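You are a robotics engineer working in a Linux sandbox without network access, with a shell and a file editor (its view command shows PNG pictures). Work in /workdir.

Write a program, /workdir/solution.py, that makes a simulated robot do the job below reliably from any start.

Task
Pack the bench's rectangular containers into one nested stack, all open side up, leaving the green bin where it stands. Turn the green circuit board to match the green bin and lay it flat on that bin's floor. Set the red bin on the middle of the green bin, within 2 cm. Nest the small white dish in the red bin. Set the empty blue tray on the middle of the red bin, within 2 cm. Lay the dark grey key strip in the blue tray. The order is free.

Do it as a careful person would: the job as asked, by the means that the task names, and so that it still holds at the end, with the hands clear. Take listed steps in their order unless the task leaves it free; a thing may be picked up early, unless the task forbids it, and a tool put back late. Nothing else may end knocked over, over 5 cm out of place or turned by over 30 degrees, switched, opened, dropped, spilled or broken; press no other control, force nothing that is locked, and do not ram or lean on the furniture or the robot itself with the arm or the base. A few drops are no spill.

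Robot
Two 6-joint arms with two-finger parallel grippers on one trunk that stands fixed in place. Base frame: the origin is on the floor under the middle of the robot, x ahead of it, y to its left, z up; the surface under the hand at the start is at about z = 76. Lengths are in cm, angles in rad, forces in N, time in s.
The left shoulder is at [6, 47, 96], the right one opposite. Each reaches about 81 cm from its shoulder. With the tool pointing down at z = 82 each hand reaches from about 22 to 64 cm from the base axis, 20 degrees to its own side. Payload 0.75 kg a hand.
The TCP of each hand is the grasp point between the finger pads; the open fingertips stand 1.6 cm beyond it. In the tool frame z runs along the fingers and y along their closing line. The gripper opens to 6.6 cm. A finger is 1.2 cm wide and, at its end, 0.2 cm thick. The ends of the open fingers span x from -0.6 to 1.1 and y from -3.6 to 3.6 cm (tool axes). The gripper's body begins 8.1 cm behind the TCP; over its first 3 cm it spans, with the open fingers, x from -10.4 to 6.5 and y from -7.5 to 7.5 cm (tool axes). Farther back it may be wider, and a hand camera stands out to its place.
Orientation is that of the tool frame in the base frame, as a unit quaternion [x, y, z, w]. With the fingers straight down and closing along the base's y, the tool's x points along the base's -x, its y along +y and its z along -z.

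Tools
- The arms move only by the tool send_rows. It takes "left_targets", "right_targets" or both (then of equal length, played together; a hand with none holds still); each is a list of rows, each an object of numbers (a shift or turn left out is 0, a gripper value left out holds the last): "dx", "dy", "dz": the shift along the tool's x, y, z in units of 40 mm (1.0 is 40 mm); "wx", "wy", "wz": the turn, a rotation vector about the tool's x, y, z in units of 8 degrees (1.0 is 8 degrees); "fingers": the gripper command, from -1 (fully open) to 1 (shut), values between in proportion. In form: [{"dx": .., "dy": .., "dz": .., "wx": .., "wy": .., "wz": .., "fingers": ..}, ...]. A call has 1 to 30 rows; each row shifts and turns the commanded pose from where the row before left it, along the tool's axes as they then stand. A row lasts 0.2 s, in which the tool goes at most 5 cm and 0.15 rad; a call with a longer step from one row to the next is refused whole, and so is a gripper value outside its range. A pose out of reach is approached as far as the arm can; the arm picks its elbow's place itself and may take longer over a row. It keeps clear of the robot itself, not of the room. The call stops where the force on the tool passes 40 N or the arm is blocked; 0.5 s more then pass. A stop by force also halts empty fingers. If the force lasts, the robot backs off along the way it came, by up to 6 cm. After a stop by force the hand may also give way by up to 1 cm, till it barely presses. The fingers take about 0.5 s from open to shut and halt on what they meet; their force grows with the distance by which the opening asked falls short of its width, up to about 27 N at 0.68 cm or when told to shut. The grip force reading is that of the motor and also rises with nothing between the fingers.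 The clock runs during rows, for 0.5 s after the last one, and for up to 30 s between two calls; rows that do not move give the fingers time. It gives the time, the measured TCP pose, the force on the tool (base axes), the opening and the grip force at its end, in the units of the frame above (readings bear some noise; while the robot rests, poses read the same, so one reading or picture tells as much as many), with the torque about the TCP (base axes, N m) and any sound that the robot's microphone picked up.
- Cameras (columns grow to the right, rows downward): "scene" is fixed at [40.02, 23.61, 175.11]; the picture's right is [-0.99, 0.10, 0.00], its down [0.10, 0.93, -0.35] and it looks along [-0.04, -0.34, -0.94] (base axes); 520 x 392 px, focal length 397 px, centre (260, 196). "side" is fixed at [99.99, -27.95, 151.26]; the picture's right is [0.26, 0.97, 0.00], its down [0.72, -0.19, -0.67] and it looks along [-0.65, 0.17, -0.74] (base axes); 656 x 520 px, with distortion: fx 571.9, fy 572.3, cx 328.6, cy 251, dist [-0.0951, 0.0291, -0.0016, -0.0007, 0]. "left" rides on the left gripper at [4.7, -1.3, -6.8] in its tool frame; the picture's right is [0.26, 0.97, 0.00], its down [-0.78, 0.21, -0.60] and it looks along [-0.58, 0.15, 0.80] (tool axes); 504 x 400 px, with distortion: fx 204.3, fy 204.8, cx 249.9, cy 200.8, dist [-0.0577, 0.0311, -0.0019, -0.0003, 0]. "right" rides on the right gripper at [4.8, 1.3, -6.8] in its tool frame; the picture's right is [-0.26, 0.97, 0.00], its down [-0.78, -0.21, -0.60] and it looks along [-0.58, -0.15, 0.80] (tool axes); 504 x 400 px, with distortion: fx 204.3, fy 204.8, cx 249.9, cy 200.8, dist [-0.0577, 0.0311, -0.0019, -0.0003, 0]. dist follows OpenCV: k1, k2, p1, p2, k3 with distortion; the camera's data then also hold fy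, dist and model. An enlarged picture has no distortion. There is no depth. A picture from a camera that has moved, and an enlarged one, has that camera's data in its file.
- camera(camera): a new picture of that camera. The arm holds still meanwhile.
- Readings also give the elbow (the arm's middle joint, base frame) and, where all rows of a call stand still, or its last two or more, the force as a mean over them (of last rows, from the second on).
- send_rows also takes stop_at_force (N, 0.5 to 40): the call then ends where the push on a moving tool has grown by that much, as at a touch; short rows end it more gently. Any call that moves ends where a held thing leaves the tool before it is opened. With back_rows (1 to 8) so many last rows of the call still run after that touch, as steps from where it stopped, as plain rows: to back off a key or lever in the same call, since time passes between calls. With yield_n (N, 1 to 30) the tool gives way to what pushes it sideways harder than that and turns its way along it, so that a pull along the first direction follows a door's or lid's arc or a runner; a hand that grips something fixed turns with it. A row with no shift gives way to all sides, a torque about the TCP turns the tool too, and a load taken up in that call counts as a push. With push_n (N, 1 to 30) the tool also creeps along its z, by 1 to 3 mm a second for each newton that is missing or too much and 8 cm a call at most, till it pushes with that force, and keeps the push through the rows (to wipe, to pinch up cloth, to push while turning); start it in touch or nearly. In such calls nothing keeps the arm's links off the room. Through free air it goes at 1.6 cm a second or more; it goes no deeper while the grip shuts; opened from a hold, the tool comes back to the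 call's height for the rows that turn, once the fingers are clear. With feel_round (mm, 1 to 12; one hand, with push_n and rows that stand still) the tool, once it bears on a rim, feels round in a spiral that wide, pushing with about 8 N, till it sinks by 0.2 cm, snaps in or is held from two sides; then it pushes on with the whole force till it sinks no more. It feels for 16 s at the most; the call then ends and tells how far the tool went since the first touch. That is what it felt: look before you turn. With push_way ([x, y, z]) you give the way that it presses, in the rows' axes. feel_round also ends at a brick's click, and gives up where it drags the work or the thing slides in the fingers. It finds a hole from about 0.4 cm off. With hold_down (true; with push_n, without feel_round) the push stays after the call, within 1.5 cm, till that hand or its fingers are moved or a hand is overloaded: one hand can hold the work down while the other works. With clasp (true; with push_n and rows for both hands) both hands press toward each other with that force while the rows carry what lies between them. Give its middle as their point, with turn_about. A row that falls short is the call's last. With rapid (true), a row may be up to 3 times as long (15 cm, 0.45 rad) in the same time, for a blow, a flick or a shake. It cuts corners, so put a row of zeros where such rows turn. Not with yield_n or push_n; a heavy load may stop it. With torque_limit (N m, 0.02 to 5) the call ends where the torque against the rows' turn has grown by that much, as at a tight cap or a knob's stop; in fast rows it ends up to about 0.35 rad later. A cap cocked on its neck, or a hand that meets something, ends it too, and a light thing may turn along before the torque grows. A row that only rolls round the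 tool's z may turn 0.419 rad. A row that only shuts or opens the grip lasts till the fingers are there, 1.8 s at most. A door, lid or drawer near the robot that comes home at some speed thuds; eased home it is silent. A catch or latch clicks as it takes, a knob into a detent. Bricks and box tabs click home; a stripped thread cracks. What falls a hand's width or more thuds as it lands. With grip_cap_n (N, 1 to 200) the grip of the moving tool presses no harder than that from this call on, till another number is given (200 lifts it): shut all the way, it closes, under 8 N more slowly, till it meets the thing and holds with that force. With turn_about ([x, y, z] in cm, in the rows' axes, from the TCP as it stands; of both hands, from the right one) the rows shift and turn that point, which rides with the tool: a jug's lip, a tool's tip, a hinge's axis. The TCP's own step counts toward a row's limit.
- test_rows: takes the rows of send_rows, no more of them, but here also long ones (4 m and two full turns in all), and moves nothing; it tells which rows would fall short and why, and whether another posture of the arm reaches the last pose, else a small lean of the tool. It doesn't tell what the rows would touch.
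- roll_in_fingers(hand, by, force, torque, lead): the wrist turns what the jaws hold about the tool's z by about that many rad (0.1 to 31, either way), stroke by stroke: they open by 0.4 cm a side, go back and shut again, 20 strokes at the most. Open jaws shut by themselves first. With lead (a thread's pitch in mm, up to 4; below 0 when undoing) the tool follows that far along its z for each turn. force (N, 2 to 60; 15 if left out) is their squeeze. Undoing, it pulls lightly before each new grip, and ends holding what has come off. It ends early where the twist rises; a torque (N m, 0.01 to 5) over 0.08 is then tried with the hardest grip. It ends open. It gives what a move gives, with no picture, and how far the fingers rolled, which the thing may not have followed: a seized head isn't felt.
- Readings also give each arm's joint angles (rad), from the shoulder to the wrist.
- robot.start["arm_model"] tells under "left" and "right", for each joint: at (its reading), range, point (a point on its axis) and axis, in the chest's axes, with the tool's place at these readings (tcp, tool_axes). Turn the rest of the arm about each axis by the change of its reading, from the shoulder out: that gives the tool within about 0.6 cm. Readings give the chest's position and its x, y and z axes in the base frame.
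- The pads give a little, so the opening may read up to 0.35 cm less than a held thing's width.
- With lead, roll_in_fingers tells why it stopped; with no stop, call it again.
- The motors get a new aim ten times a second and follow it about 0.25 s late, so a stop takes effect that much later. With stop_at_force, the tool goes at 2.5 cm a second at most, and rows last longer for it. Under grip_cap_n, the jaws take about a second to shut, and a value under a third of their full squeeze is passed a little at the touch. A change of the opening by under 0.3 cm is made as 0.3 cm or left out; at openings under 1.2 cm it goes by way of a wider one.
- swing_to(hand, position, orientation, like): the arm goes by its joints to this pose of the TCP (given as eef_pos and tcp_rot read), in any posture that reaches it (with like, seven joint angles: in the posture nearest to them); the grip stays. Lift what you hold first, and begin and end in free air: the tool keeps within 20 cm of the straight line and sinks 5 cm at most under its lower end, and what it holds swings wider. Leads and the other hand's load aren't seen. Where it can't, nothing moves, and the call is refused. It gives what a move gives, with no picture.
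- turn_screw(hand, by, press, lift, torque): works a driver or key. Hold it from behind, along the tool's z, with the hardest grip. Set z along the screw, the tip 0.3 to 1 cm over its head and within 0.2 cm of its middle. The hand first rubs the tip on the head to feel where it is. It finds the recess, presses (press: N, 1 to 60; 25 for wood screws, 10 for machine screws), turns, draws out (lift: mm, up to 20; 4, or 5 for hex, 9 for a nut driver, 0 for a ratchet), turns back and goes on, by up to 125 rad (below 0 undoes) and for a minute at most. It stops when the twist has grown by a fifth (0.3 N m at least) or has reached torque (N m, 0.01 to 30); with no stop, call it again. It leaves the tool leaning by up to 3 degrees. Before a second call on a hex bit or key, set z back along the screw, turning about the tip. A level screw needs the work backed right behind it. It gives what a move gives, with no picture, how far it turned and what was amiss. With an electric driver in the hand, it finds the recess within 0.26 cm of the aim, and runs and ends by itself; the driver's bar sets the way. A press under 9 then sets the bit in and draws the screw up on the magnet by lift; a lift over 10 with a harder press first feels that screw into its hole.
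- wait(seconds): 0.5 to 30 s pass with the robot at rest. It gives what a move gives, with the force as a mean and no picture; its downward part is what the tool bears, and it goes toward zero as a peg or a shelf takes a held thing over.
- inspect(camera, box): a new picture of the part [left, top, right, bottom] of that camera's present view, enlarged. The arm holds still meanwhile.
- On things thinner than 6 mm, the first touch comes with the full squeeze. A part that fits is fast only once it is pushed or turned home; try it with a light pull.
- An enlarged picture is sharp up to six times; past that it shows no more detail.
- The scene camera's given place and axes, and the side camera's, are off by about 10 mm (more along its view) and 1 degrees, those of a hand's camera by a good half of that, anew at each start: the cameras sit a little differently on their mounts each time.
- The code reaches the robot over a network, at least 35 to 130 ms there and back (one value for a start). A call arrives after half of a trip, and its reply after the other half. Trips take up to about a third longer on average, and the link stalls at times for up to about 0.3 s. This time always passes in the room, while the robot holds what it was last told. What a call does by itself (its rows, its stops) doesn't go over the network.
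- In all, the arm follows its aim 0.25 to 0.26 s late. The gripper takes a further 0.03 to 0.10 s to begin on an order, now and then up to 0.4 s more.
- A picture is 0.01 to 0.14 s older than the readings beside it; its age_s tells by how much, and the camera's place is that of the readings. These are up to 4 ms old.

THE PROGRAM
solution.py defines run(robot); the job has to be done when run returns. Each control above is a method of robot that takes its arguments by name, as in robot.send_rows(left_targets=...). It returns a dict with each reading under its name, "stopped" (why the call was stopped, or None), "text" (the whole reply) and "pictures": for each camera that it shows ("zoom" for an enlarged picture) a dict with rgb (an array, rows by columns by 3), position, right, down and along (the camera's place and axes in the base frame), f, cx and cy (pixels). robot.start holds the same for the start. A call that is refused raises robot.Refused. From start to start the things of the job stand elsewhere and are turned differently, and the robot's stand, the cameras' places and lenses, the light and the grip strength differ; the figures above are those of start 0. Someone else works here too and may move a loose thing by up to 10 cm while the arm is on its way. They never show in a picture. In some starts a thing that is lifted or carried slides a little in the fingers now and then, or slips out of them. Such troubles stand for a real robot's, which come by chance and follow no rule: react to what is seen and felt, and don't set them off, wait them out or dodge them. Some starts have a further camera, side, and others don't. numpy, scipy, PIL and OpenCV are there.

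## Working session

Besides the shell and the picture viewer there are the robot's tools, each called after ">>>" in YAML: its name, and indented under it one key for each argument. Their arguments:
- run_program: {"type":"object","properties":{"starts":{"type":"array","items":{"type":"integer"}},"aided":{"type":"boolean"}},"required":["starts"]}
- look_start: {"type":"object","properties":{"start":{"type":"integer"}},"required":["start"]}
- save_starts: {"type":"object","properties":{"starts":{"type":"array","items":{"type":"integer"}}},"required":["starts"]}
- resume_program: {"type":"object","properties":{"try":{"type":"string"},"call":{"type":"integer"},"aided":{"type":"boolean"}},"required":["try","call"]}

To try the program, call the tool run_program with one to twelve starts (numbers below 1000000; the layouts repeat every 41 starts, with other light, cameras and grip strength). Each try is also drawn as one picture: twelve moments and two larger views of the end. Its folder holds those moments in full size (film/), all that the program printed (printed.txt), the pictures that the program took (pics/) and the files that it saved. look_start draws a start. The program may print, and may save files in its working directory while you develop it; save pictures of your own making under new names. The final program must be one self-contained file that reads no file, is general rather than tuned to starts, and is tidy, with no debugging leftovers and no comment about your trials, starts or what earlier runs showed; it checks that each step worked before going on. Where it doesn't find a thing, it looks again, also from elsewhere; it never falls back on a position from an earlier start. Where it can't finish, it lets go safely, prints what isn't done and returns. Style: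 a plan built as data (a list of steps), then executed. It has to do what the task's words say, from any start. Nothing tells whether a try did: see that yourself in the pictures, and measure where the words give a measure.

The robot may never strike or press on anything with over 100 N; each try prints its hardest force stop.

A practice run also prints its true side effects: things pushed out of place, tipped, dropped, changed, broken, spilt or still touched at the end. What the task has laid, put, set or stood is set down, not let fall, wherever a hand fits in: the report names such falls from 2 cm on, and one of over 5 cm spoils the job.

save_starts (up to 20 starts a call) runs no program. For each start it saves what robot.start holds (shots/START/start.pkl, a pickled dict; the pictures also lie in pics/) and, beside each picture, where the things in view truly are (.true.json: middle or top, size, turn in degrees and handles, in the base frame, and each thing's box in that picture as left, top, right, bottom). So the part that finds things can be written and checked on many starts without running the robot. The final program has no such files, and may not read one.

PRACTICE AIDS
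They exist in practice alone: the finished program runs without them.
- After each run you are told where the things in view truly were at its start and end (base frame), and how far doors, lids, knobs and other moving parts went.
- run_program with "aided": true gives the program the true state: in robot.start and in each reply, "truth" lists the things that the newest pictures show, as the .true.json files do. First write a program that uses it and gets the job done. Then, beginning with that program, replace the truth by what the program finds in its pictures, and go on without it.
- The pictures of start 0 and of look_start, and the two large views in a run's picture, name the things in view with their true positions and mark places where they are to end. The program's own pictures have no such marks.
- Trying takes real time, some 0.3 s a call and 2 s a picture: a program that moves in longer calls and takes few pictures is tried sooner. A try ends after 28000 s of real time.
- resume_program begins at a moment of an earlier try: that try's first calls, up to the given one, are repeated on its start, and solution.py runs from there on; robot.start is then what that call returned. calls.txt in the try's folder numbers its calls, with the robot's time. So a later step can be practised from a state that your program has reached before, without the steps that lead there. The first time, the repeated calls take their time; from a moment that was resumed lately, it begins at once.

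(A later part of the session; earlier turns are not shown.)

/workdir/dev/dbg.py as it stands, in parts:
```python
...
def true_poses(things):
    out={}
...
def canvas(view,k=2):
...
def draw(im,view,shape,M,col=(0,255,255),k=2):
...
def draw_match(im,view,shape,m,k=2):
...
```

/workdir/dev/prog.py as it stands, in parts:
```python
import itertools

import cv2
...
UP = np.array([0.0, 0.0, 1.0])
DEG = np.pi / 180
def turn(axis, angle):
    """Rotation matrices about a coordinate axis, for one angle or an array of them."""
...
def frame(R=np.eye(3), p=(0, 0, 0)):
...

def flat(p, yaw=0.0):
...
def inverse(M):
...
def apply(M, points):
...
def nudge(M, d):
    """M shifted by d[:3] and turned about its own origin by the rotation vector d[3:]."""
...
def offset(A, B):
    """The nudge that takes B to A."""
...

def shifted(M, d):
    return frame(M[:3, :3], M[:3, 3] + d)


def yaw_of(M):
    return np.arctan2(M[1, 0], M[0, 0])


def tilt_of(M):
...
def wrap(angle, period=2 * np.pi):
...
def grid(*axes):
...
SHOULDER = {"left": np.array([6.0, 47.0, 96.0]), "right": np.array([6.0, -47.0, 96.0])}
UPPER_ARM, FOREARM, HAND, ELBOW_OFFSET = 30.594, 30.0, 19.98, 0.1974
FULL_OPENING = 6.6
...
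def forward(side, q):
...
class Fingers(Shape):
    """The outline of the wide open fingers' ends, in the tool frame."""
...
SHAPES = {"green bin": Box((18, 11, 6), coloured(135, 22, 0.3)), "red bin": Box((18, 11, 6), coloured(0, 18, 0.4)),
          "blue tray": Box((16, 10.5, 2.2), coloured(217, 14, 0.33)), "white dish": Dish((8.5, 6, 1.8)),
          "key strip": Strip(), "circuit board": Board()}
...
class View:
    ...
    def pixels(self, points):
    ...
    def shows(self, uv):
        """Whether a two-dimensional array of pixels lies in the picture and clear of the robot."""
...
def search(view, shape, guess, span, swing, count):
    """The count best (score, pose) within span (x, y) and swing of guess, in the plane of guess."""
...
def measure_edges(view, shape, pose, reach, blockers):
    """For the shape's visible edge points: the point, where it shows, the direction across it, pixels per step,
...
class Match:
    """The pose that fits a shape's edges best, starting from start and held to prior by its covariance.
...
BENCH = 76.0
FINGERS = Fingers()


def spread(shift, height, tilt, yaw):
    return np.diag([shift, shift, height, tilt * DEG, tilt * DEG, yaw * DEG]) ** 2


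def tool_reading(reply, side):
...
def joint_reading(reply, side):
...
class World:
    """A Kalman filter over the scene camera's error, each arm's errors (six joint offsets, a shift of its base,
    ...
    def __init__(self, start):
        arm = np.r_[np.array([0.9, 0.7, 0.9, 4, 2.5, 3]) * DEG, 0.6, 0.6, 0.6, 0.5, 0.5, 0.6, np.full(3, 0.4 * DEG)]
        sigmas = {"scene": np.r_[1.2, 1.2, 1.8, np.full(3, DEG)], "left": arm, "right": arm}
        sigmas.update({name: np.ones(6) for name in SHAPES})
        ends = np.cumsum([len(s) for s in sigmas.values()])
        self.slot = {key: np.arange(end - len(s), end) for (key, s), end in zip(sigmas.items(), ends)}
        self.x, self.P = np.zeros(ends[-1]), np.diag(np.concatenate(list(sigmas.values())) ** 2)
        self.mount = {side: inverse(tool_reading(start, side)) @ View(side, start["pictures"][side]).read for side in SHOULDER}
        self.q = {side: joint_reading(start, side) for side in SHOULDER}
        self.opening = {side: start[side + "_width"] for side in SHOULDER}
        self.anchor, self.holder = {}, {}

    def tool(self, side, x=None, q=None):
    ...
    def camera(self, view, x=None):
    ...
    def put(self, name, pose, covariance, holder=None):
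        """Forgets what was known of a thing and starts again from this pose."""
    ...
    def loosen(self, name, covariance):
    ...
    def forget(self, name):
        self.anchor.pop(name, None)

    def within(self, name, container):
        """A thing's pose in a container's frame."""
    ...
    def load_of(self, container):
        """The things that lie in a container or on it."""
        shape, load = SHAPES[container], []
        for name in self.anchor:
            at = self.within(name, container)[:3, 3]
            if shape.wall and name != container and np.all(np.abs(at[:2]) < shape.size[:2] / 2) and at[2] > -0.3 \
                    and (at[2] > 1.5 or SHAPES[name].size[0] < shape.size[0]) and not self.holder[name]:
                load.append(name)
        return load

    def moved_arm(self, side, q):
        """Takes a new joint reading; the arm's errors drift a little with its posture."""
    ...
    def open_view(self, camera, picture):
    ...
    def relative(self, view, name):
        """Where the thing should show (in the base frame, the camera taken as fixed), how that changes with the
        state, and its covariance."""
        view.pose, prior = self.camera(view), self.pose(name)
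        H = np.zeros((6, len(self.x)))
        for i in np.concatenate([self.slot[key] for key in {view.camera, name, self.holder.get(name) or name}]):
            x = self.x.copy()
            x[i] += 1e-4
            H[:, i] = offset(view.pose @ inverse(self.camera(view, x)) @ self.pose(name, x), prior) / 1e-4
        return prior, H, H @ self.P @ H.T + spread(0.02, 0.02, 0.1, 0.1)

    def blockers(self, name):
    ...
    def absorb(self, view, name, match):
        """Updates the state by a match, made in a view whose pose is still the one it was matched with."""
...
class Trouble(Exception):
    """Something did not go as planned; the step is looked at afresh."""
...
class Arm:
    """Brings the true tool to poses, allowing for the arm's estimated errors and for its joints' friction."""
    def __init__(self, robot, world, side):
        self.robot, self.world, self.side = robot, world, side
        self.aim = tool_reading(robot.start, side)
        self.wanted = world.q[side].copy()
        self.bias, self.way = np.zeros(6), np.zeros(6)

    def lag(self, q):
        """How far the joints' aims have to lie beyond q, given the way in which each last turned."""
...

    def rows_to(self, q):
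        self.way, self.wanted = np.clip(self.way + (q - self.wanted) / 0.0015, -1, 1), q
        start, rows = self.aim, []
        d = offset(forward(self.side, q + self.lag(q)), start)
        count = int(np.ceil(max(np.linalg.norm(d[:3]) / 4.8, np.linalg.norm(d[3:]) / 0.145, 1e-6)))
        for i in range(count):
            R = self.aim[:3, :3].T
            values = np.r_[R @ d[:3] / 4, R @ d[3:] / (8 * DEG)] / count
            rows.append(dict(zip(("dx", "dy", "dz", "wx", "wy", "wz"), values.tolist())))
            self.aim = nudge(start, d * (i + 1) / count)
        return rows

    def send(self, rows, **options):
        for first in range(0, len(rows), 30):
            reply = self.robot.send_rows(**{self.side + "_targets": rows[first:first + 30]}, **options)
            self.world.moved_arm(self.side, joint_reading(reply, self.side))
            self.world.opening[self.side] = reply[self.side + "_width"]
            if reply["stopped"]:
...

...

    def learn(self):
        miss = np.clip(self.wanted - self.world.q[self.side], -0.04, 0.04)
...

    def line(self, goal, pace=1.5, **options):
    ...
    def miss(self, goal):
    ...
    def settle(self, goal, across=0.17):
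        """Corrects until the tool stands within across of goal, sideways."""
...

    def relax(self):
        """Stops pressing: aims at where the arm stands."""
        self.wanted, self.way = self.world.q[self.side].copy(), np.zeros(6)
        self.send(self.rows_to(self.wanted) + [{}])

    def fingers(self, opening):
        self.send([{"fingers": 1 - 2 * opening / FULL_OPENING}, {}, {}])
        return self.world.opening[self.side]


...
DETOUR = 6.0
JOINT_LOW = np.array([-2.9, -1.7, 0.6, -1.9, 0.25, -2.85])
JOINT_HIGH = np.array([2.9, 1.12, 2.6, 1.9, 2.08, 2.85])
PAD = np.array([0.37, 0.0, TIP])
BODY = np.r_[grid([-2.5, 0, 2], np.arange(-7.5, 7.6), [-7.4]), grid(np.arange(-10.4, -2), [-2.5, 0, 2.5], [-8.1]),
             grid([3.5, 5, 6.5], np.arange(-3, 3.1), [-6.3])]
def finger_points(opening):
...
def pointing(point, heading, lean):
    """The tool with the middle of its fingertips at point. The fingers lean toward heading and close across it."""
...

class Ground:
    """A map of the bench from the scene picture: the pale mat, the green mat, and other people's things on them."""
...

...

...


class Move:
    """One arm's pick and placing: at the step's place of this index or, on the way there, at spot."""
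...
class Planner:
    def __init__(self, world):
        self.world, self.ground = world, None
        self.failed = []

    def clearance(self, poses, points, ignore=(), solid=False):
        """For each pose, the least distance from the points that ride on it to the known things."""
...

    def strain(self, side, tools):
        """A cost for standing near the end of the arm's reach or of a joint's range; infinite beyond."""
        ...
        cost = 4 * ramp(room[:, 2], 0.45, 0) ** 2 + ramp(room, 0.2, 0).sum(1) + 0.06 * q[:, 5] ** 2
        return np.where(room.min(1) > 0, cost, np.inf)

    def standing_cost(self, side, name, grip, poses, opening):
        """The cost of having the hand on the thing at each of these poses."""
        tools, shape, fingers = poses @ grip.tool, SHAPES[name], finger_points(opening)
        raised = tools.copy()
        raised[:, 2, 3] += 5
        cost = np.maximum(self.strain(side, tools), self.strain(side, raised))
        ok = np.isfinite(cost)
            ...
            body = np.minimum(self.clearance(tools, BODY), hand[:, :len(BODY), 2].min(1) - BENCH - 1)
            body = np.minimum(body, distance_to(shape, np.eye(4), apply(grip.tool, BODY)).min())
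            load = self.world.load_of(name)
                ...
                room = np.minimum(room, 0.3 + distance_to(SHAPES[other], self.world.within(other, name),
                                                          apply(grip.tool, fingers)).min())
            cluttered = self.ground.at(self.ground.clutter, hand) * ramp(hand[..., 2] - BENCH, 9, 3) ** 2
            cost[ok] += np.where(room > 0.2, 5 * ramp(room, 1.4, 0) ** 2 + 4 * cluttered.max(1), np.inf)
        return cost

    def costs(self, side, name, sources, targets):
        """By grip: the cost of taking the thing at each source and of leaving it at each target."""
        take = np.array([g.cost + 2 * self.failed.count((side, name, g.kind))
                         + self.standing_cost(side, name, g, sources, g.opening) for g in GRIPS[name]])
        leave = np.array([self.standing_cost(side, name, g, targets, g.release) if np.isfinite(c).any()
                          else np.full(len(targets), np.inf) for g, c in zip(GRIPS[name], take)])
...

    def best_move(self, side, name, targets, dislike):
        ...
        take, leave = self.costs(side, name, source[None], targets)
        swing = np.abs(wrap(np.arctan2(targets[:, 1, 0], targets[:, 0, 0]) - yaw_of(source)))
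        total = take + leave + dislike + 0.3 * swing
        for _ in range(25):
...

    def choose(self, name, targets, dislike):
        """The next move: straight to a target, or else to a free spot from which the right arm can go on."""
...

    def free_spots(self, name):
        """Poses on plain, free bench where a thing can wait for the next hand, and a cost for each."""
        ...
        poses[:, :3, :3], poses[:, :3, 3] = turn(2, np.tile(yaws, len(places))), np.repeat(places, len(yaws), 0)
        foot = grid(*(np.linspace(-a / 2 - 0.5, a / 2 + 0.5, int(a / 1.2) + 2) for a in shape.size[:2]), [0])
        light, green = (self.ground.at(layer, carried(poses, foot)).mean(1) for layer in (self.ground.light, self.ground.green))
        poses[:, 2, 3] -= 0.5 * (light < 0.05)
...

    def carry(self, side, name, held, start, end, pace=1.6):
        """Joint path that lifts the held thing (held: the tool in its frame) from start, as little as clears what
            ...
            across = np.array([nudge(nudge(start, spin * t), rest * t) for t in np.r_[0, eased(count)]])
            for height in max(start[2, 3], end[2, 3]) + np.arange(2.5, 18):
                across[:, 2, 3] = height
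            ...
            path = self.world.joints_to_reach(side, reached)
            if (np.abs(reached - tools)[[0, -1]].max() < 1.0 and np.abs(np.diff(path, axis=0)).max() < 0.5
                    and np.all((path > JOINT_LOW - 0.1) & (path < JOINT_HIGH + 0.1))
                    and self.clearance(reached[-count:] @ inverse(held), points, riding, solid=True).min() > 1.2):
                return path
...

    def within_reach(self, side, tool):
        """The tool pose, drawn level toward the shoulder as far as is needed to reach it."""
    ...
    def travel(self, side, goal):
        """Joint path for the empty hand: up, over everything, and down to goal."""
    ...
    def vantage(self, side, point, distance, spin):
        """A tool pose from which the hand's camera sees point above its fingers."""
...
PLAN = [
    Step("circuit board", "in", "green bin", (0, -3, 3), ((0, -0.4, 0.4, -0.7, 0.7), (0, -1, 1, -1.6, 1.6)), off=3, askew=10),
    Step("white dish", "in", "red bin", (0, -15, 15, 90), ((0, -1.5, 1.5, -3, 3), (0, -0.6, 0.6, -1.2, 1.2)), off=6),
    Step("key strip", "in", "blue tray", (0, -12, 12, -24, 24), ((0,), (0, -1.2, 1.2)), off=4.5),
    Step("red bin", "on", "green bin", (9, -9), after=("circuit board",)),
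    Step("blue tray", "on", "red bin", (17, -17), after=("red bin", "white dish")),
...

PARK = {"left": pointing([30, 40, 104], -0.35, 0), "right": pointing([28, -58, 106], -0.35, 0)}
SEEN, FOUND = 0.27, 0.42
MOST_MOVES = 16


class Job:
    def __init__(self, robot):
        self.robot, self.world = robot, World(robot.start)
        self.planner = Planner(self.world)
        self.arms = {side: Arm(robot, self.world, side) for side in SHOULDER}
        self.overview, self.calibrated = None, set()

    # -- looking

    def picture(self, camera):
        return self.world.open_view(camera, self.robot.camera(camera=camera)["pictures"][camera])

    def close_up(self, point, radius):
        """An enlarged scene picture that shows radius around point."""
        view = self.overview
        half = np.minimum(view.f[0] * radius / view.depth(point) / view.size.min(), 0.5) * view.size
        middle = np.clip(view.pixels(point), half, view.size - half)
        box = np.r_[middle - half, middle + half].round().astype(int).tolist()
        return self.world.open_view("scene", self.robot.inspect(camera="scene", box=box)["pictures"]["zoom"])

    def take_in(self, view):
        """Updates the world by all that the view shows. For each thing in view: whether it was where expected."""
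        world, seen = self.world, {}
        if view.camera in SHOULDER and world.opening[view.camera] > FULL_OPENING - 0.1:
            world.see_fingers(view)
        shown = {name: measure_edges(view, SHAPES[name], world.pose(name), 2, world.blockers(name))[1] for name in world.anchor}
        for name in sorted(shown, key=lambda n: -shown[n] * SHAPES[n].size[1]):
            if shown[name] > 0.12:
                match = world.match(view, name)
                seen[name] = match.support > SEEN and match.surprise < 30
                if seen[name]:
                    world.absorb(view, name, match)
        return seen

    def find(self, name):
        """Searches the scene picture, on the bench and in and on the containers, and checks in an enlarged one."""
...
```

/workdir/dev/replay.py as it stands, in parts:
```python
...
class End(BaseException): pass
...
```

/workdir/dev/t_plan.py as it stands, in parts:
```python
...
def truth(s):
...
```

```bash
cd /workdir/dev/parts; cp -r ../parts ../parts_v1; python - <<'E'
import re
def sub(f,a,b):
    s=open(f).read(); assert s.count(a)==1,(f,a,s.count(a)); open(f,'w').write(s.replace(a,b))

sub('10_geometry.py','import itertools\n','import copy\nimport itertools\nfrom collections import Counter, namedtuple\n')
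sub('10_geometry.py','''def shifted(M, d):''','''def agree(A, B, distance, degrees):
    d = offset(A, B)
    return np.linalg.norm(d[:3]) < distance and np.linalg.norm(d[3:]) < degrees * DEG


def shifted(M, d):''')

# ---- world
sub('40_world.py','''FINGERS = Fingers()
''','''FINGERS = Fingers()
SEEN, FOUND, PLAIN = 0.27, 0.42, 0.52  # support that confirms a belief, that founds a new one, that leaves no doubt

Region = namedtuple("Region", "pose span swing covariance odds")
Find = namedtuple("Find", "merit match pose covariance")
''')
sub('40_world.py','''        self.anchor, self.holder = {}, {}
''','''        self.anchor, self.holder, self.lost_at = {}, dict.fromkeys(SHAPES), {}
''')
sub('40_world.py','''        self.anchor.pop(name, None)
''','''        if name in self.anchor:
            self.lost_at[name], self.holder[name] = self.pose(name)[:3, 3], None
            del self.anchor[name]

    def held_by(self, side):
        return [name for name in self.anchor if self.holder[name] == side]
''')
sub('40_world.py','''                    and (at[2] > 1.5 or SHAPES[name].size[0] < shape.size[0]) and not self.holder[name]:
                load.append(name)
        return load
''','''                    and (at[2] > 1.5 or SHAPES[name].size[0] < shape.size[0]) and self.holder[name] == self.holder[container]:
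                load.append(name)
        return load

    def is_covered(self, name):
        return any(SHAPES[other].wall and at[2] > 3 and np.hypot(*at[:2]) < 6
                   for other in self.anchor for at in [self.within(other, name)[:3, 3]])
''')
s=open('40_world.py').read()
s+='''
    def resting_places(self, name, middle, span):
        """Where near middle a thing may lie level: on the bench, on a container's floor or on its rim."""
        shape = SHAPES[name]
        sunk = 0.5 * (middle[1] > -15 and isinstance(shape, Board))
        regions = [Region(flat([*middle[:2], BENCH - sunk]), span, np.pi, spread(2, 0.25 + 0.3 * sunk, 1, 5), 0)]
        for other in self.anchor:
            below, M = SHAPES[other], self.pose(other)
            if below.wall and other != name and not self.holder[other] and np.all(np.abs(M[:2, 3] - middle[:2]) < np.add(span, 10)):
                heights = [(below.size[2], -0.03)] + [(below.floor, 0.03)] * bool(np.all(shape.size[:2] < below.size[:2] - 1))
                regions += [Region(M @ flat([0, 0, z]), below.size[:2] / 2, np.pi, spread(2, 0.25, 1, 5), odds) for z, odds in heights]
        return regions

    def leaning_places(self, middle, span):
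        """Where near middle a thing may lie aslant."""
        point = [*middle[:2], (BENCH + 2 + middle[2]) / 2]
        slopes = [np.eye(3)] + [turn(2, way) @ turn(1, 24 * DEG) for way in np.arange(6) * 60 * DEG]
        return [Region(frame(R, point), np.minimum(span, 7), np.pi, spread(2, 3, 10, 8), -0.12) for R in slopes]

    def places_in_hand(self, name):
        """How a held thing may sit after sliding or swivelling between the pads."""
        tool = self.tool(self.holder[name])
        pads = shifted(tool, tool[:3, :3] @ [0.4, 0, 1])
        return [Region(pads @ frame(turn(1, angle * DEG)) @ inverse(pads) @ self.pose(name), (5, 5), 0.3,
                       spread(1, 0.7, 7, 7), -0.002 * abs(angle)) for angle in (0, -13, 13, -27, 27)]

    def seek(self, view, name, regions):
        """The finds of a thing in these regions, the best first, whatever was believed of it."""
        shape, trial, finds = SHAPES[name], copy.deepcopy(self), []
        view.pose = self.camera(view)
        for region in regions:
            for score, pose in search(view, shape, region.pose, region.span, region.swing, 5 if max(region.span) > 20 else 2):
                trial.put(name, pose, region.covariance, self.holder[name])
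                prior, _, S = trial.relative(view, name)
                match = Match(view, shape, prior, prior, S, self.blockers(name))
                if match.visible > 0.25:
                    finds.append(Find(match.support + 0.5 * score + region.odds - 0.004 * match.surprise, match, pose,
                                      region.covariance))
        return sorted(finds, key=lambda find: -find.merit)

    def relocate(self, view, name, middle, span, rival=0.0):
        """Searches the view for a thing near middle, and believes a find that is clearly better than rival."""
        finds = self.seek(view, name, self.places_in_hand(name) if self.holder[name] else self.resting_places(name, middle, span))
        if not self.holder[name] and rival < SEEN and not (finds and finds[0].match.support > PLAIN):
            finds = finds[:1] + self.seek(view, name, self.leaning_places(middle, span))[:1]
        best = max(finds, key=lambda find: find.merit, default=None)
        if best is None or best.match.support < max(FOUND, rival + 0.15):
            return False
        load = {thing: self.within(thing, name) for thing in (self.load_of(name) if name in self.anchor else [])}
        self.put(name, best.pose, best.covariance, self.holder[name])
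        self.absorb(view, name, best.match)
        for thing, at in load.items():
            self.put(thing, self.pose(name) @ at, spread(0.5, 0.3, 2, 5), self.holder[thing])
        return True

    def take_in(self, view, watch=()):
        """Updates the beliefs by all that the view shows. For each thing that should show: whether it does.
        The things in watch are searched for nearby if they do not show plainly where they were."""
        if view.camera in SHOULDER and self.opening[view.camera] > FULL_OPENING - 0.1:
            self.see_fingers(view)
        shown = {name: measure_edges(view, SHAPES[name], self.pose(name), 2, self.blockers(name))[1] for name in self.anchor}
        seen = {}
        for name in sorted((name for name in shown if shown[name] > 0.12), key=lambda name: -shown[name] * SHAPES[name].size[1]):
            match = self.match(view, name)
            support = match.support * (match.surprise < 30)
            if name in watch and support < PLAIN and self.relocate(view, name, self.pose(name)[:3, 3], (12, 12), support):
                seen[name] = True
            else:
                seen[name] = bool(support > SEEN)
                if seen[name]:
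                    self.absorb(view, name, match)
        return seen
'''
s=s.replace("self.holder.get(name) or name","self.holder.get(name) or name")
open('40_world.py','w').write(s)

# ---- arm
sub('50_arm.py','''            reply = self.robot.send_rows(**{self.side + "_targets": rows[first:first + 30]}, **options)
''','''            try:
                reply = self.robot.send_rows(**{self.side + "_targets": rows[first:first + 30]})
            except self.robot.Refused as refusal:
                self.aim = self.sent
                self.wanted = self.world.q[self.side].copy()
                raise Trouble(f"a move of the {self.side} arm was refused: {refusal}")
''')
s=open('50_arm.py').read()
a=s.index('    def rows_to(self, q):'); b=s.index('    def learn(self):')
s=s[:a]+'''    def aims_for(self, q):
        """The commanded poses, a row apart, that bring the joints to q."""
        self.way, self.wanted = np.clip(self.way + (q - self.wanted) / 0.0015, -1, 1), q
        start, self.aim = self.aim, forward(self.side, q + self.lag(q))
        d = offset(self.aim, start)
        count = int(np.ceil(max(np.linalg.norm(d[:3]) / 4.8, np.linalg.norm(d[3:]) / 0.145, 1e-6)))
        return [nudge(start, d * (i + 1) / count) for i in range(count)]

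    def send(self, aims, opening=None):
        for first in range(0, len(aims), 30):
            poses, rows = [self.sent] + aims[first:first + 30], []
            for A, B in zip(poses, poses[1:]):
                d = offset(inverse(A) @ B, np.eye(4))
                rows.append(dict(zip(("dx", "dy", "dz", "wx", "wy", "wz"), np.r_[d[:3] / 4, d[3:] / (8 * DEG)].tolist())))
            if opening is not None:
                rows[0]["fingers"] = float(np.clip(1 - 2 * opening / FULL_OPENING, -1, 1))
            try:
                reply = self.robot.send_rows(**{self.side + "_targets": rows})
            except self.robot.Refused as refusal:
                self.halt(self.sent, f"its move was refused ({refusal})")
            self.sent = poses[-1]
            self.world.moved_arm(self.side, joint_reading(reply, self.side))
            self.world.opening[self.side] = reply[self.side + "_width"]
            if reply["stopped"]:
                self.halt(tool_reading(reply, self.side), reply["stopped"].split(";")[0])

    def halt(self, commanded, why):
        self.aim = self.sent = commanded
        self.wanted, self.way = self.world.q[self.side].copy(), np.zeros(6)
        raise Trouble(f"the {self.side} arm did not finish its move: {why}")

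    def run(self, path, opening=None, free=True):
        """Follows a path of joint readings; in free air, what is left over is learnt for the next move."""
        self.send([aim for q in path for aim in self.aims_for(q)] + [self.aim], opening)
        if free:
            self.learn()

'''+s[b:]
s=s.replace('self.aim = tool_reading(robot.start, side)','self.aim = self.sent = tool_reading(robot.start, side)')
s=s.replace('self.send(self.rows_to(self.wanted) + [{}])','self.run([self.wanted], free=False)')
s=s.replace('''self.send([{"fingers": 1 - 2 * opening / FULL_OPENING}, {}, {}])''','self.send([self.aim] * 3, opening)')
open('50_arm.py','w').write(s)

# ---- planner
sub('60_planner.py','''        self.failed = []
''','''        self.failures = Counter()
''')
sub('60_planner.py','''g.cost + 2 * self.failed.count((side, name, g.kind))''','''g.cost + self.failures[side, name, g.kind] ** 2 / 2''')
sub('60_planner.py','''    def strain(self, side, tools):''','''    def strain(self, side, tools, slack):''')
sub('60_planner.py','''np.where(room.min(1) > 0, cost, np.inf)''','''np.where(room.min(1) > -0.06 * slack, cost, np.inf)''')
sub('60_planner.py','''    def standing_cost(self, side, name, grip, poses, opening):
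        """The cost of having the hand on the thing at each of these poses."""
        tools, shape, fingers = poses @ grip.tool, SHAPES[name], finger_points(opening)''','''    def standing_cost(self, side, name, held, poses, opening, slack=False):
        """The cost of having the hand on the thing (held: the tool in its frame) at each of these poses."""
        tools, shape, fingers = poses @ held, SHAPES[name], finger_points(opening)''')
sub('60_planner.py','''np.maximum(self.strain(side, tools), self.strain(side, raised))''','''np.maximum(self.strain(side, tools, slack), self.strain(side, raised, slack))''')
sub('60_planner.py','''apply(grip.tool, BODY)''','''apply(held, BODY)''')
sub('60_planner.py','''apply(grip.tool, fingers)''','''apply(held, fingers)''')
sub('60_planner.py','''np.where(room > 0.2, 5 *''','''np.where(room > (0.05 if slack else 0.2), 5 *''')
sub('60_planner.py','''self.standing_cost(side, name, g, sources, g.opening)''','''self.standing_cost(side, name, g.tool, sources, g.opening)''')
sub('60_planner.py','''self.standing_cost(side, name, g, targets, g.release)''','''self.standing_cost(side, name, g.tool, targets, g.release)''')
sub('60_planner.py','''        swing = np.abs(wrap(np.arctan2(targets[:, 1, 0], targets[:, 0, 0]) - yaw_of(source)))
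''','''        swing = np.abs(wrap(yaw_of(targets) - yaw_of(source)))
''')
sub('10_geometry.py','np.arctan2(M[1, 0], M[0, 0])','np.arctan2(M[..., 1, 0], M[..., 0, 0])')
sub('60_planner.py','''    def free_spots(self, name):''','''    def onward(self, side, name, opening, targets, dislike):
        """For a thing as it now sits in the hand: the index of the best target, and the path to hover above it."""
        source, held = self.world.pose(name), self.world.within(side, name)
        swing = np.abs(wrap(yaw_of(targets) - yaw_of(source)))
        total = self.standing_cost(side, name, held, targets, opening, slack=True) + dislike + 0.3 * swing
        for index in np.argsort(total)[:min(np.isfinite(total).sum(), 40)]:
            path = self.carry(side, name, held, source, targets[index], slack=True)
            if path is not None:
                return index, path
        raise Trouble(f"there is no way to carry the {name} on")

    def refuges(self, name, source):
        """Where a held thing can be set down again, and a cost for each: where it came from, or on a free spot."""
        spots, cost = self.free_spots(name)
        taken = self.clearance(source[None], footprint(SHAPES[name], -0.2))[0] < 0.1
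        return np.r_[source[None], spots], np.r_[np.inf if taken else 0, 2 + cost]

    def free_spots(self, name):''')
sub('60_planner.py','''        foot = grid(*(np.linspace(-a / 2 - 0.5, a / 2 + 0.5, int(a / 1.2) + 2) for a in shape.size[:2]), [0])
''','''        foot = footprint(shape, 0.5)
''')
sub('60_planner.py','''class Ground:''','''def footprint(shape, margin):
    return grid(*(np.linspace(-a / 2 - margin, a / 2 + margin, int(a / 1.2) + 2) for a in shape.size[:2]), [0])


class Ground:''')
sub('60_planner.py','''start, end, pace=1.6):''','''start, end, slack=False, pace=1.6):''')
sub('60_planner.py','''max(start[2, 3], end[2, 3]) + np.arange(2.5, 18)''','''max(start[2, 3], end[2, 3] + 2.5) + np.arange(16)''')
sub('60_planner.py','''np.abs(reached - tools)[[0, -1]].max() < 1.0 and''','''np.abs(reached - tools)[[0, -1]].max() < 1.0 + slack and''')
sub('60_planner.py','''np.all((path > JOINT_LOW - 0.1) & (path < JOINT_HIGH + 0.1))''','''np.minimum(path - JOINT_LOW, JOINT_HIGH - path).min() > -0.1 - 0.05 * slack''')
sub('60_planner.py','''riding, solid=True).min() > 1.2):''','''riding, solid=True).min() > 1.2 - 0.4 * slack):''')

# ---- job
s=open('70_job.py').read()
a=s.index('PARK = {')
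s=s[:a]+'''PARK = {"left": pointing([30, 40, 104], -0.35, 0), "right": pointing([28, -58, 106], -0.35, 0)}
WORK_AREA = np.array([47.0, -8.0, BENCH]), (27, 50)
LOOKOUTS = grid([38, 54], [-40, -20, 0, 20], [BENCH])
EMPTY = 0.08  # shut fingers that read less than this hold nothing
MOST_MOVES = 20


class Job:
    def __init__(self, robot):
        self.robot, self.world = robot, World(robot.start)
        self.planner = Planner(self.world)
        self.arms = {side: Arm(robot, self.world, side) for side in SHOULDER}
        self.overview, self.calibrated, self.sweeps = None, set(), Counter()

    # -- looking

    def picture(self, camera):
        return self.world.open_view(camera, self.robot.camera(camera=camera)["pictures"][camera])

    def close_up(self, point, radius):
        """An enlarged scene picture that shows radius around point."""
        view = self.overview
        half = np.minimum(view.f[0] * radius / view.depth(point) / view.size.min(), 0.5) * view.size
        middle = np.clip(view.pixels(point), half, view.size - half)
        box = np.r_[middle - half, middle + half].round().astype(int).tolist()
        return self.world.open_view("scene", self.robot.inspect(camera="scene", box=box)["pictures"]["zoom"])

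    def hover(self, side, point, spin=0.0):
        """Brings a hand's camera over a point of the bench, the other hand being out of the way."""
        self.park(OTHER[side])
        self.arms[side].run(self.planner.travel(side, self.planner.vantage(side, point, 24, spin)), FULL_OPENING)

    def find(self, name):
        """Searches the scene picture and checks its best finds in enlarged ones, then searches where the thing was lost."""
        world, size = self.world, SHAPES[name].size[0]
        finds = world.seek(self.overview, name, world.resting_places(name, *WORK_AREA))
        leads = []
        for point in [find.match.pose[:3, 3] for find in finds]:
            if all(np.linalg.norm((point - lead)[:2]) > 3 for lead, _ in leads):
                leads.append((point, 3))
        leads = leads[:3] + [(world.lost_at[name], 8)] if name in world.lost_at else leads[:3]
        return any(world.relocate(self.close_up(point, size / 2 + span + 2), name, point, (span, span)) for point, span in leads)

    def sweep(self, name):
        """Searches the bench with the hands' cameras, beginning where the thing was lost."""
        world, first = self.world, self.world.lost_at.get(name, WORK_AREA[0])
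        self.sweeps[name] += 1
        for point in [first] + sorted(LOOKOUTS, key=lambda point: np.linalg.norm(point - first)):
            side = "left" if point[1] > -5 else "right"
            self.calibrate(side)
            self.hover(side, point, 0.8 * (self.sweeps[name] - 1))
            view = self.picture(side)
            world.take_in(view)
            if world.relocate(view, name, point, (15, 15)):
                return

    def survey(self):
        """With both hands out of the way, checks where everything is, and searches for what is not there."""
        world = self.world
        for side in SHOULDER:
            self.park(side)
        self.overview = self.picture("scene")
        seen = world.take_in(self.overview)
        for name in sorted((name for name in seen if not seen[name]), key=lambda name: -world.pose(name)[2, 3]):
            if not world.is_covered(name):
                near = self.close_up(world.pose(name)[:3, 3], SHAPES[name].size[0] / 2 + 5)
                if not world.take_in(near, [name]).get(name):
                    world.forget(name)
        for name in [name for name in SHAPES if name not in world.anchor and not self.find(name)]:
            if self.sweeps[name] < 2:
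                self.sweep(name)
        self.overview.pose = world.camera(self.overview)
        self.planner.ground = Ground(world, self.overview)

    def calibrate(self, side):
        """Learns an arm's errors from its camera's pictures of the nearest things. The errors are large,
        so the pictures are gone through twice, the second time starting from what the first gave."""
        if side in self.calibrated:
            return
        world, pictures = self.world, []
        points = [world.pose(name)[:3, 3] for name in world.anchor if SHAPES[name].size[0] > 14]
        for point, spin in zip(sorted(points, key=lambda point: np.linalg.norm(point - SHOULDER[side])), (0.0, 0.7)):
            self.hover(side, point, spin)
            pictures.append(self.robot.camera(camera=side)["pictures"][side])
        x, P = world.x.copy(), world.P.copy()
        for _ in range(2):
            x[world.slot[side]] = world.x[world.slot[side]]
            world.x, world.P = x.copy(), P.copy()
            for picture in pictures:
                world.take_in(world.open_view(side, picture))
        self.calibrated.add(side)

    def look(self, side, name, expected):
        """Looks with the hand's camera at a thing that is about to be picked; it has to be where it is expected."""
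        if not self.world.take_in(self.picture(side), [name]).get(name):
            self.world.forget(name)
            raise Trouble(f"the {name} is not seen where it was")
        if not agree(self.world.pose(name), expected, 1.8, 12):
            raise Trouble(f"the {name} lies elsewhere than planned for")

    def check_load(self, side, name, onto=None):
        """Looks with two cameras at a held thing, which may have slid, and at what it is to go on, which may have
        been moved. False if the held thing should show and does not."""
        world = self.world
        for thing in world.held_by(side):
            world.loosen(thing, spread(0.3, 0.3, 4, 4))
        verdicts = [world.take_in(self.picture(side), [name, onto]).get(name),
                    world.take_in(self.close_up(world.pose(name)[:3, 3], 16 if onto else 12), [name, onto]).get(name)]
        print("   held", offset(world.within(name, side), inverse(self.grip.tool)), world.opening[side], verdicts)
        return True in verdicts or False not in verdicts

    # -- handling

    def park(self, side):
        if np.linalg.norm(self.arms[side].miss(PARK[side])) > 6:
            self.arms[side].run(self.planner.travel(side, PARK[side]), FULL_OPENING)

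    def pick(self, side, name, grip):
        world, arm, source = self.world, self.arms[side], self.world.pose(name)
        clear = SHAPES[name].size[2] + 1.0 - apply(grip.tool, PAD)[2]
        self.grip = grip

        def over(height):
            return world.pose(name) @ flat(height * UP) @ grip.tool

        self.park(OTHER[side])
        arm.run(self.planner.travel(side, self.planner.within_reach(side, over(clear + 5))), FULL_OPENING)
        self.look(side, name, source)
        arm.line(over(clear), opening=grip.opening)
        self.look(side, name, source)
        arm.settle(over(clear))
        arm.line(over(0), 0.7, free=False)
        print("   at", arm.miss(over(0)))
        if arm.miss(over(0))[2] < -0.25:
            arm.line(over(max(arm.miss(over(0))[2], -0.4)), free=False)
        width = arm.fingers(0)
        print("   gripped", width, arm.miss(over(0)))
        if width < EMPTY or abs(width - grip.width) > 0.45:
            raise Trouble(f"the fingers did not close on the {name}")
        for thing in [name] + world.load_of(name):
            world.put(thing, world.pose(thing), spread(0.1, 0.1, 1, 1), side)
        if not self.check_load(side, name):
            for thing in world.held_by(side):
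                world.forget(thing)
            raise Trouble(f"the {name} is not seen in the fingers")

    def place(self, side, name, opening, places, dislike, onto=None):
        """Sets a held thing down at the best of the places, which are poses in the frame of onto or else of the base."""
        world, arm = self.world, self.arms[side]

        def targets():
            return world.pose(onto) @ places if onto else places

        def over(height):
            return shifted(targets()[index] @ world.within(side, name), height * UP)

        def unchanged():
            self.check_load(side, name, onto)
            return agree(over(0), planned, 1.0, 7)

        for _ in range(4):
            index, path = self.planner.onward(side, name, opening, targets(), dislike)
            planned = over(0)
            arm.run(path)
            if unchanged():
                arm.settle(over(world.pose(name)[2, 3] - targets()[index][2, 3]), 0.25)
                arm.line(over(1.2), 1.0)
                if unchanged():
                    break
        else:
            raise Trouble(f"the {name} does not stay put in the fingers")
        arm.settle(over(1.2), 0.22)
        if not arm.touch_down(over(0), (0.2, 0.45, 0.7, 1.0, 1.4)):
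            raise Trouble(f"nothing bears the {name} where it was to be set down")
        self.let_go(side, opening)
        world.take_in(self.picture(side))

    def let_go(self, side, opening):
        """Opens the fingers and draws the hand up, clear of what it held."""
        world, arm = self.world, self.arms[side]
        for thing in world.held_by(side):
            world.put(thing, world.pose(thing), spread(0.4, 0.3, 2, 4))
        arm.fingers(max(opening, world.opening[side]))
        arm.line(self.planner.within_reach(side, shifted(world.tool(side), 8 * UP)), 1.2)
        arm.fingers(FULL_OPENING)

    def back_off(self, side, name, opening, source):
        """Ends with the hand empty and clear. What it still holds is set down first; what it has lost is forgotten."""
        world, arm = self.world, self.arms[side]

        def holds():
            return world.held_by(side) and world.opening[side] > EMPTY

        try:
            if holds():
                return self.place(side, name, opening, *self.planner.refuges(name, source))
        except Trouble as trouble:
            print(f"While setting the {name} aside: {trouble}.")
        try:
            if holds():
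                arm.touch_down(world.tool(side), np.arange(0.5, world.pose(name)[2, 3] - BENCH + 2, 0.5))
        finally:
            for thing in world.held_by(side):
                world.forget(thing)
            self.let_go(side, opening)

    # -- the steps

    def is_done(self, step):
        if step.thing not in self.world.anchor or step.onto not in self.world.anchor:
            return False
        at = self.world.within(step.thing, step.onto)
        return (np.hypot(*at[:2, 3]) < step.off and abs(at[2, 3] - step.height) < 0.7 and tilt_of(at) < 5 * DEG
                and abs(wrap(yaw_of(at), np.pi)) <= step.askew * DEG)

    def next_move(self, plan):
        """The first step that is ready and has a plain move, or else the one with the least awkward move."""
        world, choices = self.world, []
        open_steps = [step for step in plan if not self.is_done(step)]
        waiting = {step.thing for step in open_steps}
        for step in open_steps:
            if not waiting.intersection(step.after) and step.thing in world.anchor and step.onto in world.anchor:
                move = self.planner.choose(step.thing, world.pose(step.onto) @ step.places, step.dislike)
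                if move.cost < 3 * DETOUR:
                    return step, move
                choices.append((step, move))
        return min(choices, key=lambda choice: choice[1].cost, default=(None, Move()))

    def carry_out(self, step, move):
        side, grip, source = move.side, move.grip, self.world.pose(step.thing)
        print("plan", step, round(move.cost, 1), side, move.spot is not None and move.spot[:3, 3], grip.kind, grip.tool[:3, 2])
        destination = (step.places, step.dislike, step.onto) if move.spot is None else (move.spot[None], np.zeros(1))
        try:
            self.pick(side, step.thing, grip)
            self.place(side, step.thing, grip.release, *destination)
        except Trouble as trouble:
            print(f"While putting {step}: {trouble}.")
            self.planner.failures[side, step.thing, grip.kind] += 1
            self.back_off(side, step.thing, grip.release, source)

    def advance(self, plan):
        """Looks at the bench and makes the next move; False if there is none to make."""
        self.survey()
        step, move = self.next_move(plan)
        while move.grip and move.side not in self.calibrated:
            self.calibrate(move.side)
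            step, move = self.next_move(plan)
        if move.grip:
            self.carry_out(step, move)
        return move.grip is not None

    def do(self, plan):
        idle = 0
        for _ in range(MOST_MOVES):
            try:
                idle = 0 if self.advance(plan) else idle + 1
            except Trouble as trouble:
                print(f"Between two steps: {trouble}.")
            if idle > 1 or (idle and all(self.is_done(step) for step in plan)):
                return
        self.survey()


def run(robot):
    job = Job(robot)
    try:
        job.do(PLAN)
    except Trouble as trouble:
        print(f"Giving up: {trouble}.")
    for step in PLAN:
        print("Done:" if job.is_done(step) else "NOT done:", step)
'''
open('70_job.py','w').write(s)
sub('10_geometry.py','UPPER_ARM, FOREARM,','OTHER = {"left": "right", "right": "left"}\nUPPER_ARM, FOREARM,')
sub('50_arm.py','''    def relax(self):
        """Stops pressing: aims at where the arm stands."""
        self.wanted, self.way = self.world.q[self.side].copy(), np.zeros(6)
        self.run([self.wanted], free=False)
''','''    def touch_down(self, goal, depths):
        """Goes to these depths under goal in turn until the hand is held up, and then stops pressing."""
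        for depth in depths:
            self.line(shifted(goal, -depth * UP), 0.5, free=False)
            print("   down", depth, self.miss(shifted(goal, -depth * UP)))
            if self.miss(goal)[2] - depth < -0.25:
                self.wanted, self.way = self.world.q[self.side].copy(), np.zeros(6)
                self.run([self.wanted], free=False)
                return True
        return False
''')
E
cat > ../spy.py <<'E'
"""Development wrapper: logs what the program sees and does."""
from dbg import *
import prog, os, time
def short(n): return n.split()[0][:5]
STATE={}
class Spy:
    def __init__(s,robot): s._r=robot; s.start=robot.start; s.Refused=robot.Refused; s.n=0; s.log=[('start',{},robot.start)]; s.truth=true_poses(robot.start.get('truth',[])); STATE['robot']=s
    def __getattr__(s,k):
        f=getattr(s._r,k)
        def call(**kw):
            r=f(**kw); s.n+=1; s.log.append((k,kw,r)); s.last=r
            if r.get('stopped'): print(f'[{s.n}] STOP',r['stopped'])
            if r.get('truth'): s.truth.update(true_poses(r['truth']))
            return r
        return call
def note(view,t): view.__dict__.setdefault('notes',[]).append(t)
def flush(view):
    n=STATE['robot'].n
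    print(f'[{n}] {view.camera}:',' | '.join(view.__dict__.pop('notes',[])))
    cv2.imwrite(f'v{n:03d}_{view.camera}.jpg',view.im if hasattr(view,'im') else canvas(view))
def install():
    W=prog.World; ti,wm,sk,rl,sf=W.take_in,W.match,W.seek,W.relocate,W.see_fingers
    def match(w,view,name):
        prior=w.pose(name); m=wm(w,view,name); d=offset(m.pose,prior)
        note(view,f"{short(name)} v{m.visible:.1f} s{m.support:.2f} m{m.surprise:.0f} d{np.linalg.norm(d[:3]):.2f}")
        if not hasattr(view,'im'): view.im=canvas(view)
        draw_match(view.im,view,SHAPES[name],m); return m
    def seek(w,view,name,regions):
        t=time.process_time(); F=sk(w,view,name,regions)
        note(view,f"<{short(name)} {len(regions)}r {time.process_time()-t:.0f}s "+', '.join(f"M{f.merit:.2f} s{f.match.support:.2f} v{f.match.visible:.1f} @{f.match.pose[0,3]:.1f},{f.match.pose[1,3]:.1f},{f.match.pose[2,3]:.1f} t{tilt_of(f.match.pose)/DEG:.0f}" for f in F[:2])+'>')
        if not hasattr(view,'im'): view.im=canvas(view)
        if F: draw(view.im,view,SHAPES[name],F[0].match.pose,(0,120,255))
        if not STATE.get('in'): flush(view)
        return F
    def relocate(w,view,name,*a):
        outer=STATE.get('in'); STATE['in']=True; old=w.pose(name) if name in w.anchor else None
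        r=rl(w,view,name,*a); STATE['in']=outer
        if r: note(view,f'RELOCATED {short(name)}'+(f' by {offset(w.pose(name),old)}' if old is not None else ''))
        if not outer: flush(view)
        return r
    def see_fingers(w,view):
        r=sf(w,view)
        if not r: note(view,'NOFINGERS')
        return r
    def take_in(w,view,*a,**k):
        STATE['in']=True; r=ti(w,view,*a,**k); STATE['in']=False; flush(view); return r
    W.match,W.take_in,W.seek,W.relocate,W.see_fingers=match,take_in,seek,relocate,see_fingers
def save(spy):
    pickle.dump(spy.log,open('log.pkl','wb'))
E
cd ..; ./build.sh; export OMP_NUM_THREADS=1 OPENBLAS_NUM_THREADS=1; cat > t_rep2.py <<'E'
# replays the pictures of a log through survey/calibrate/first look, ignoring which call was asked for
from replay import *
class Loose(Replay):
    def __getattr__(s,k):
        def call(**kw):
            j=s.i+1
            if j>=len(s.L): raise End('log over')
            if k=='send_rows' and s.L[j][0]!='send_rows': return [e for e in s.L[:j] if e[0]=='send_rows'][-1][2]
            while s.L[j][0]!=k: j+=1
            s.i=j; return s.L[j][2]
        return call
install(); os.makedirs('/tmp/replay',exist_ok=True); os.chdir('/tmp/replay')
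R=Spy(Loose(sys.argv[1]))
try: prog.run(R)
except (End,Trouble,IndexError) as e: print('END',e)
E
timeout 500 python t_rep2.py 011_start11 | cut -c1-330
```

```text
[3] scene: 
[3] scene: <green 1r 1s M1.58 s0.84 v1.0 @51.0,-20.5,75.2 t0, M1.30 s0.84 v1.0 @51.0,-20.5,75.2 t0>
[4] scene: <green 1r 0s M1.44 s0.72 v1.0 @50.8,-20.4,76.6 t3, M0.60 s0.15 v1.0 @53.5,-20.2,75.1 t0> | RELOCATED green
[4] scene: <red 2r 1s M1.41 s0.66 v1.0 @56.9,-36.2,75.7 t1, M1.17 s0.64 v1.0 @56.9,-36.2,75.5 t1>
[5] scene: <red 1r 0s M1.61 s0.86 v1.0 @56.8,-36.3,76.2 t1, M0.81 s0.26 v1.0 @55.4,-36.3,76.1 t0> | RELOCATED red
[5] scene: <blue 3r 2s M1.21 s0.53 v1.0 @49.9,-4.0,75.5 t1, M0.99 s0.53 v1.0 @49.9,-4.0,75.5 t1>
[6] scene: <blue 1r 0s M1.32 s0.61 v1.0 @49.9,-4.2,75.5 t2, M0.65 s0.14 v1.0 @51.5,-4.2,75.6 t2> | RELOCATED blue
[6] scene: <white 7r 1s M1.40 s0.57 v1.0 @42.1,-35.6,75.9 t0, M1.11 s0.37 v1.0 @44.1,-35.5,76.0 t0>
[7] scene: <white 1r 0s M1.81 s0.88 v1.0 @42.1,-35.6,75.8 t0, M0.94 s0.20 v1.0 @42.4,-35.2,76.0 t0> | RELOCATED white
[7] scene: <key 8r 2s M1.15 s0.52 v1.0 @34.7,-21.3,75.9 t0, M0.88 s0.37 v1.0 @34.1,-22.3,76.0 t0>
[8] scene: <key 1r 0s M1.35 s0.71 v1.0 @34.7,-21.3,76.0 t0, M0.82 s0.29 v1.0 @33.9,-22.9,76.0 t0> | RELOCATED key
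[8] scene: <circu 8r 6s M0.97 s0.30 v1.0 @58.2,12.7,75.4 t0, M0.80 s0.17 v0.9 @64.2,-26.3,75.5 t0>
[9] scene: <circu 1r 0s M1.38 s0.75 v1.0 @58.2,12.9,74.8 t1, M0.56 s0.11 v1.0 @56.9,11.2,75.5 t0> | RELOCATED circu
[13] left: blue v0.7 s0.60 m9 d5.82 | circu v1.0 s0.51 m12 d1.73 | green v0.6 s0.56 m10 d0.96
[13] left: green v1.0 s0.45 m4 d0.55 | blue v1.0 s0.61 m11 d0.29 | red v0.7 s0.50 m2 d0.10 | white v0.8 s0.50 m1 d0.14
[13] left: blue v0.7 s0.61 m2 d1.29 | green v0.6 s0.74 m10 d0.57 | circu v1.0 s0.48 m37 d2.07 | red v0.2 s0.65 m7 d0.54
[13] left: green v1.0 s0.47 m1 d0.34 | blue v1.0 s0.60 m42 d1.19 | red v0.7 s0.41 m9 d0.48 | white v0.9 s0.40 m3 d0.22 | key v0.1 s0.17 m0 d0.12
plan the circuit board in the green bin 17.8 left [39.  12.  75.5] (1, 0) [ 0.  0. -1.]
[15] left: circu v1.0 s0.58 m32 d1.28 | <circu 3r 1s M1.50 s0.65 v1.0 @58.6,13.4,76.3 t0, M0.76 s0.11 v1.0 @62.3,13.7,75.5 t0> | RELOCATED circu by [ 0.43  0.5   1.06  0.03  0.   -0.01]
END log over
```

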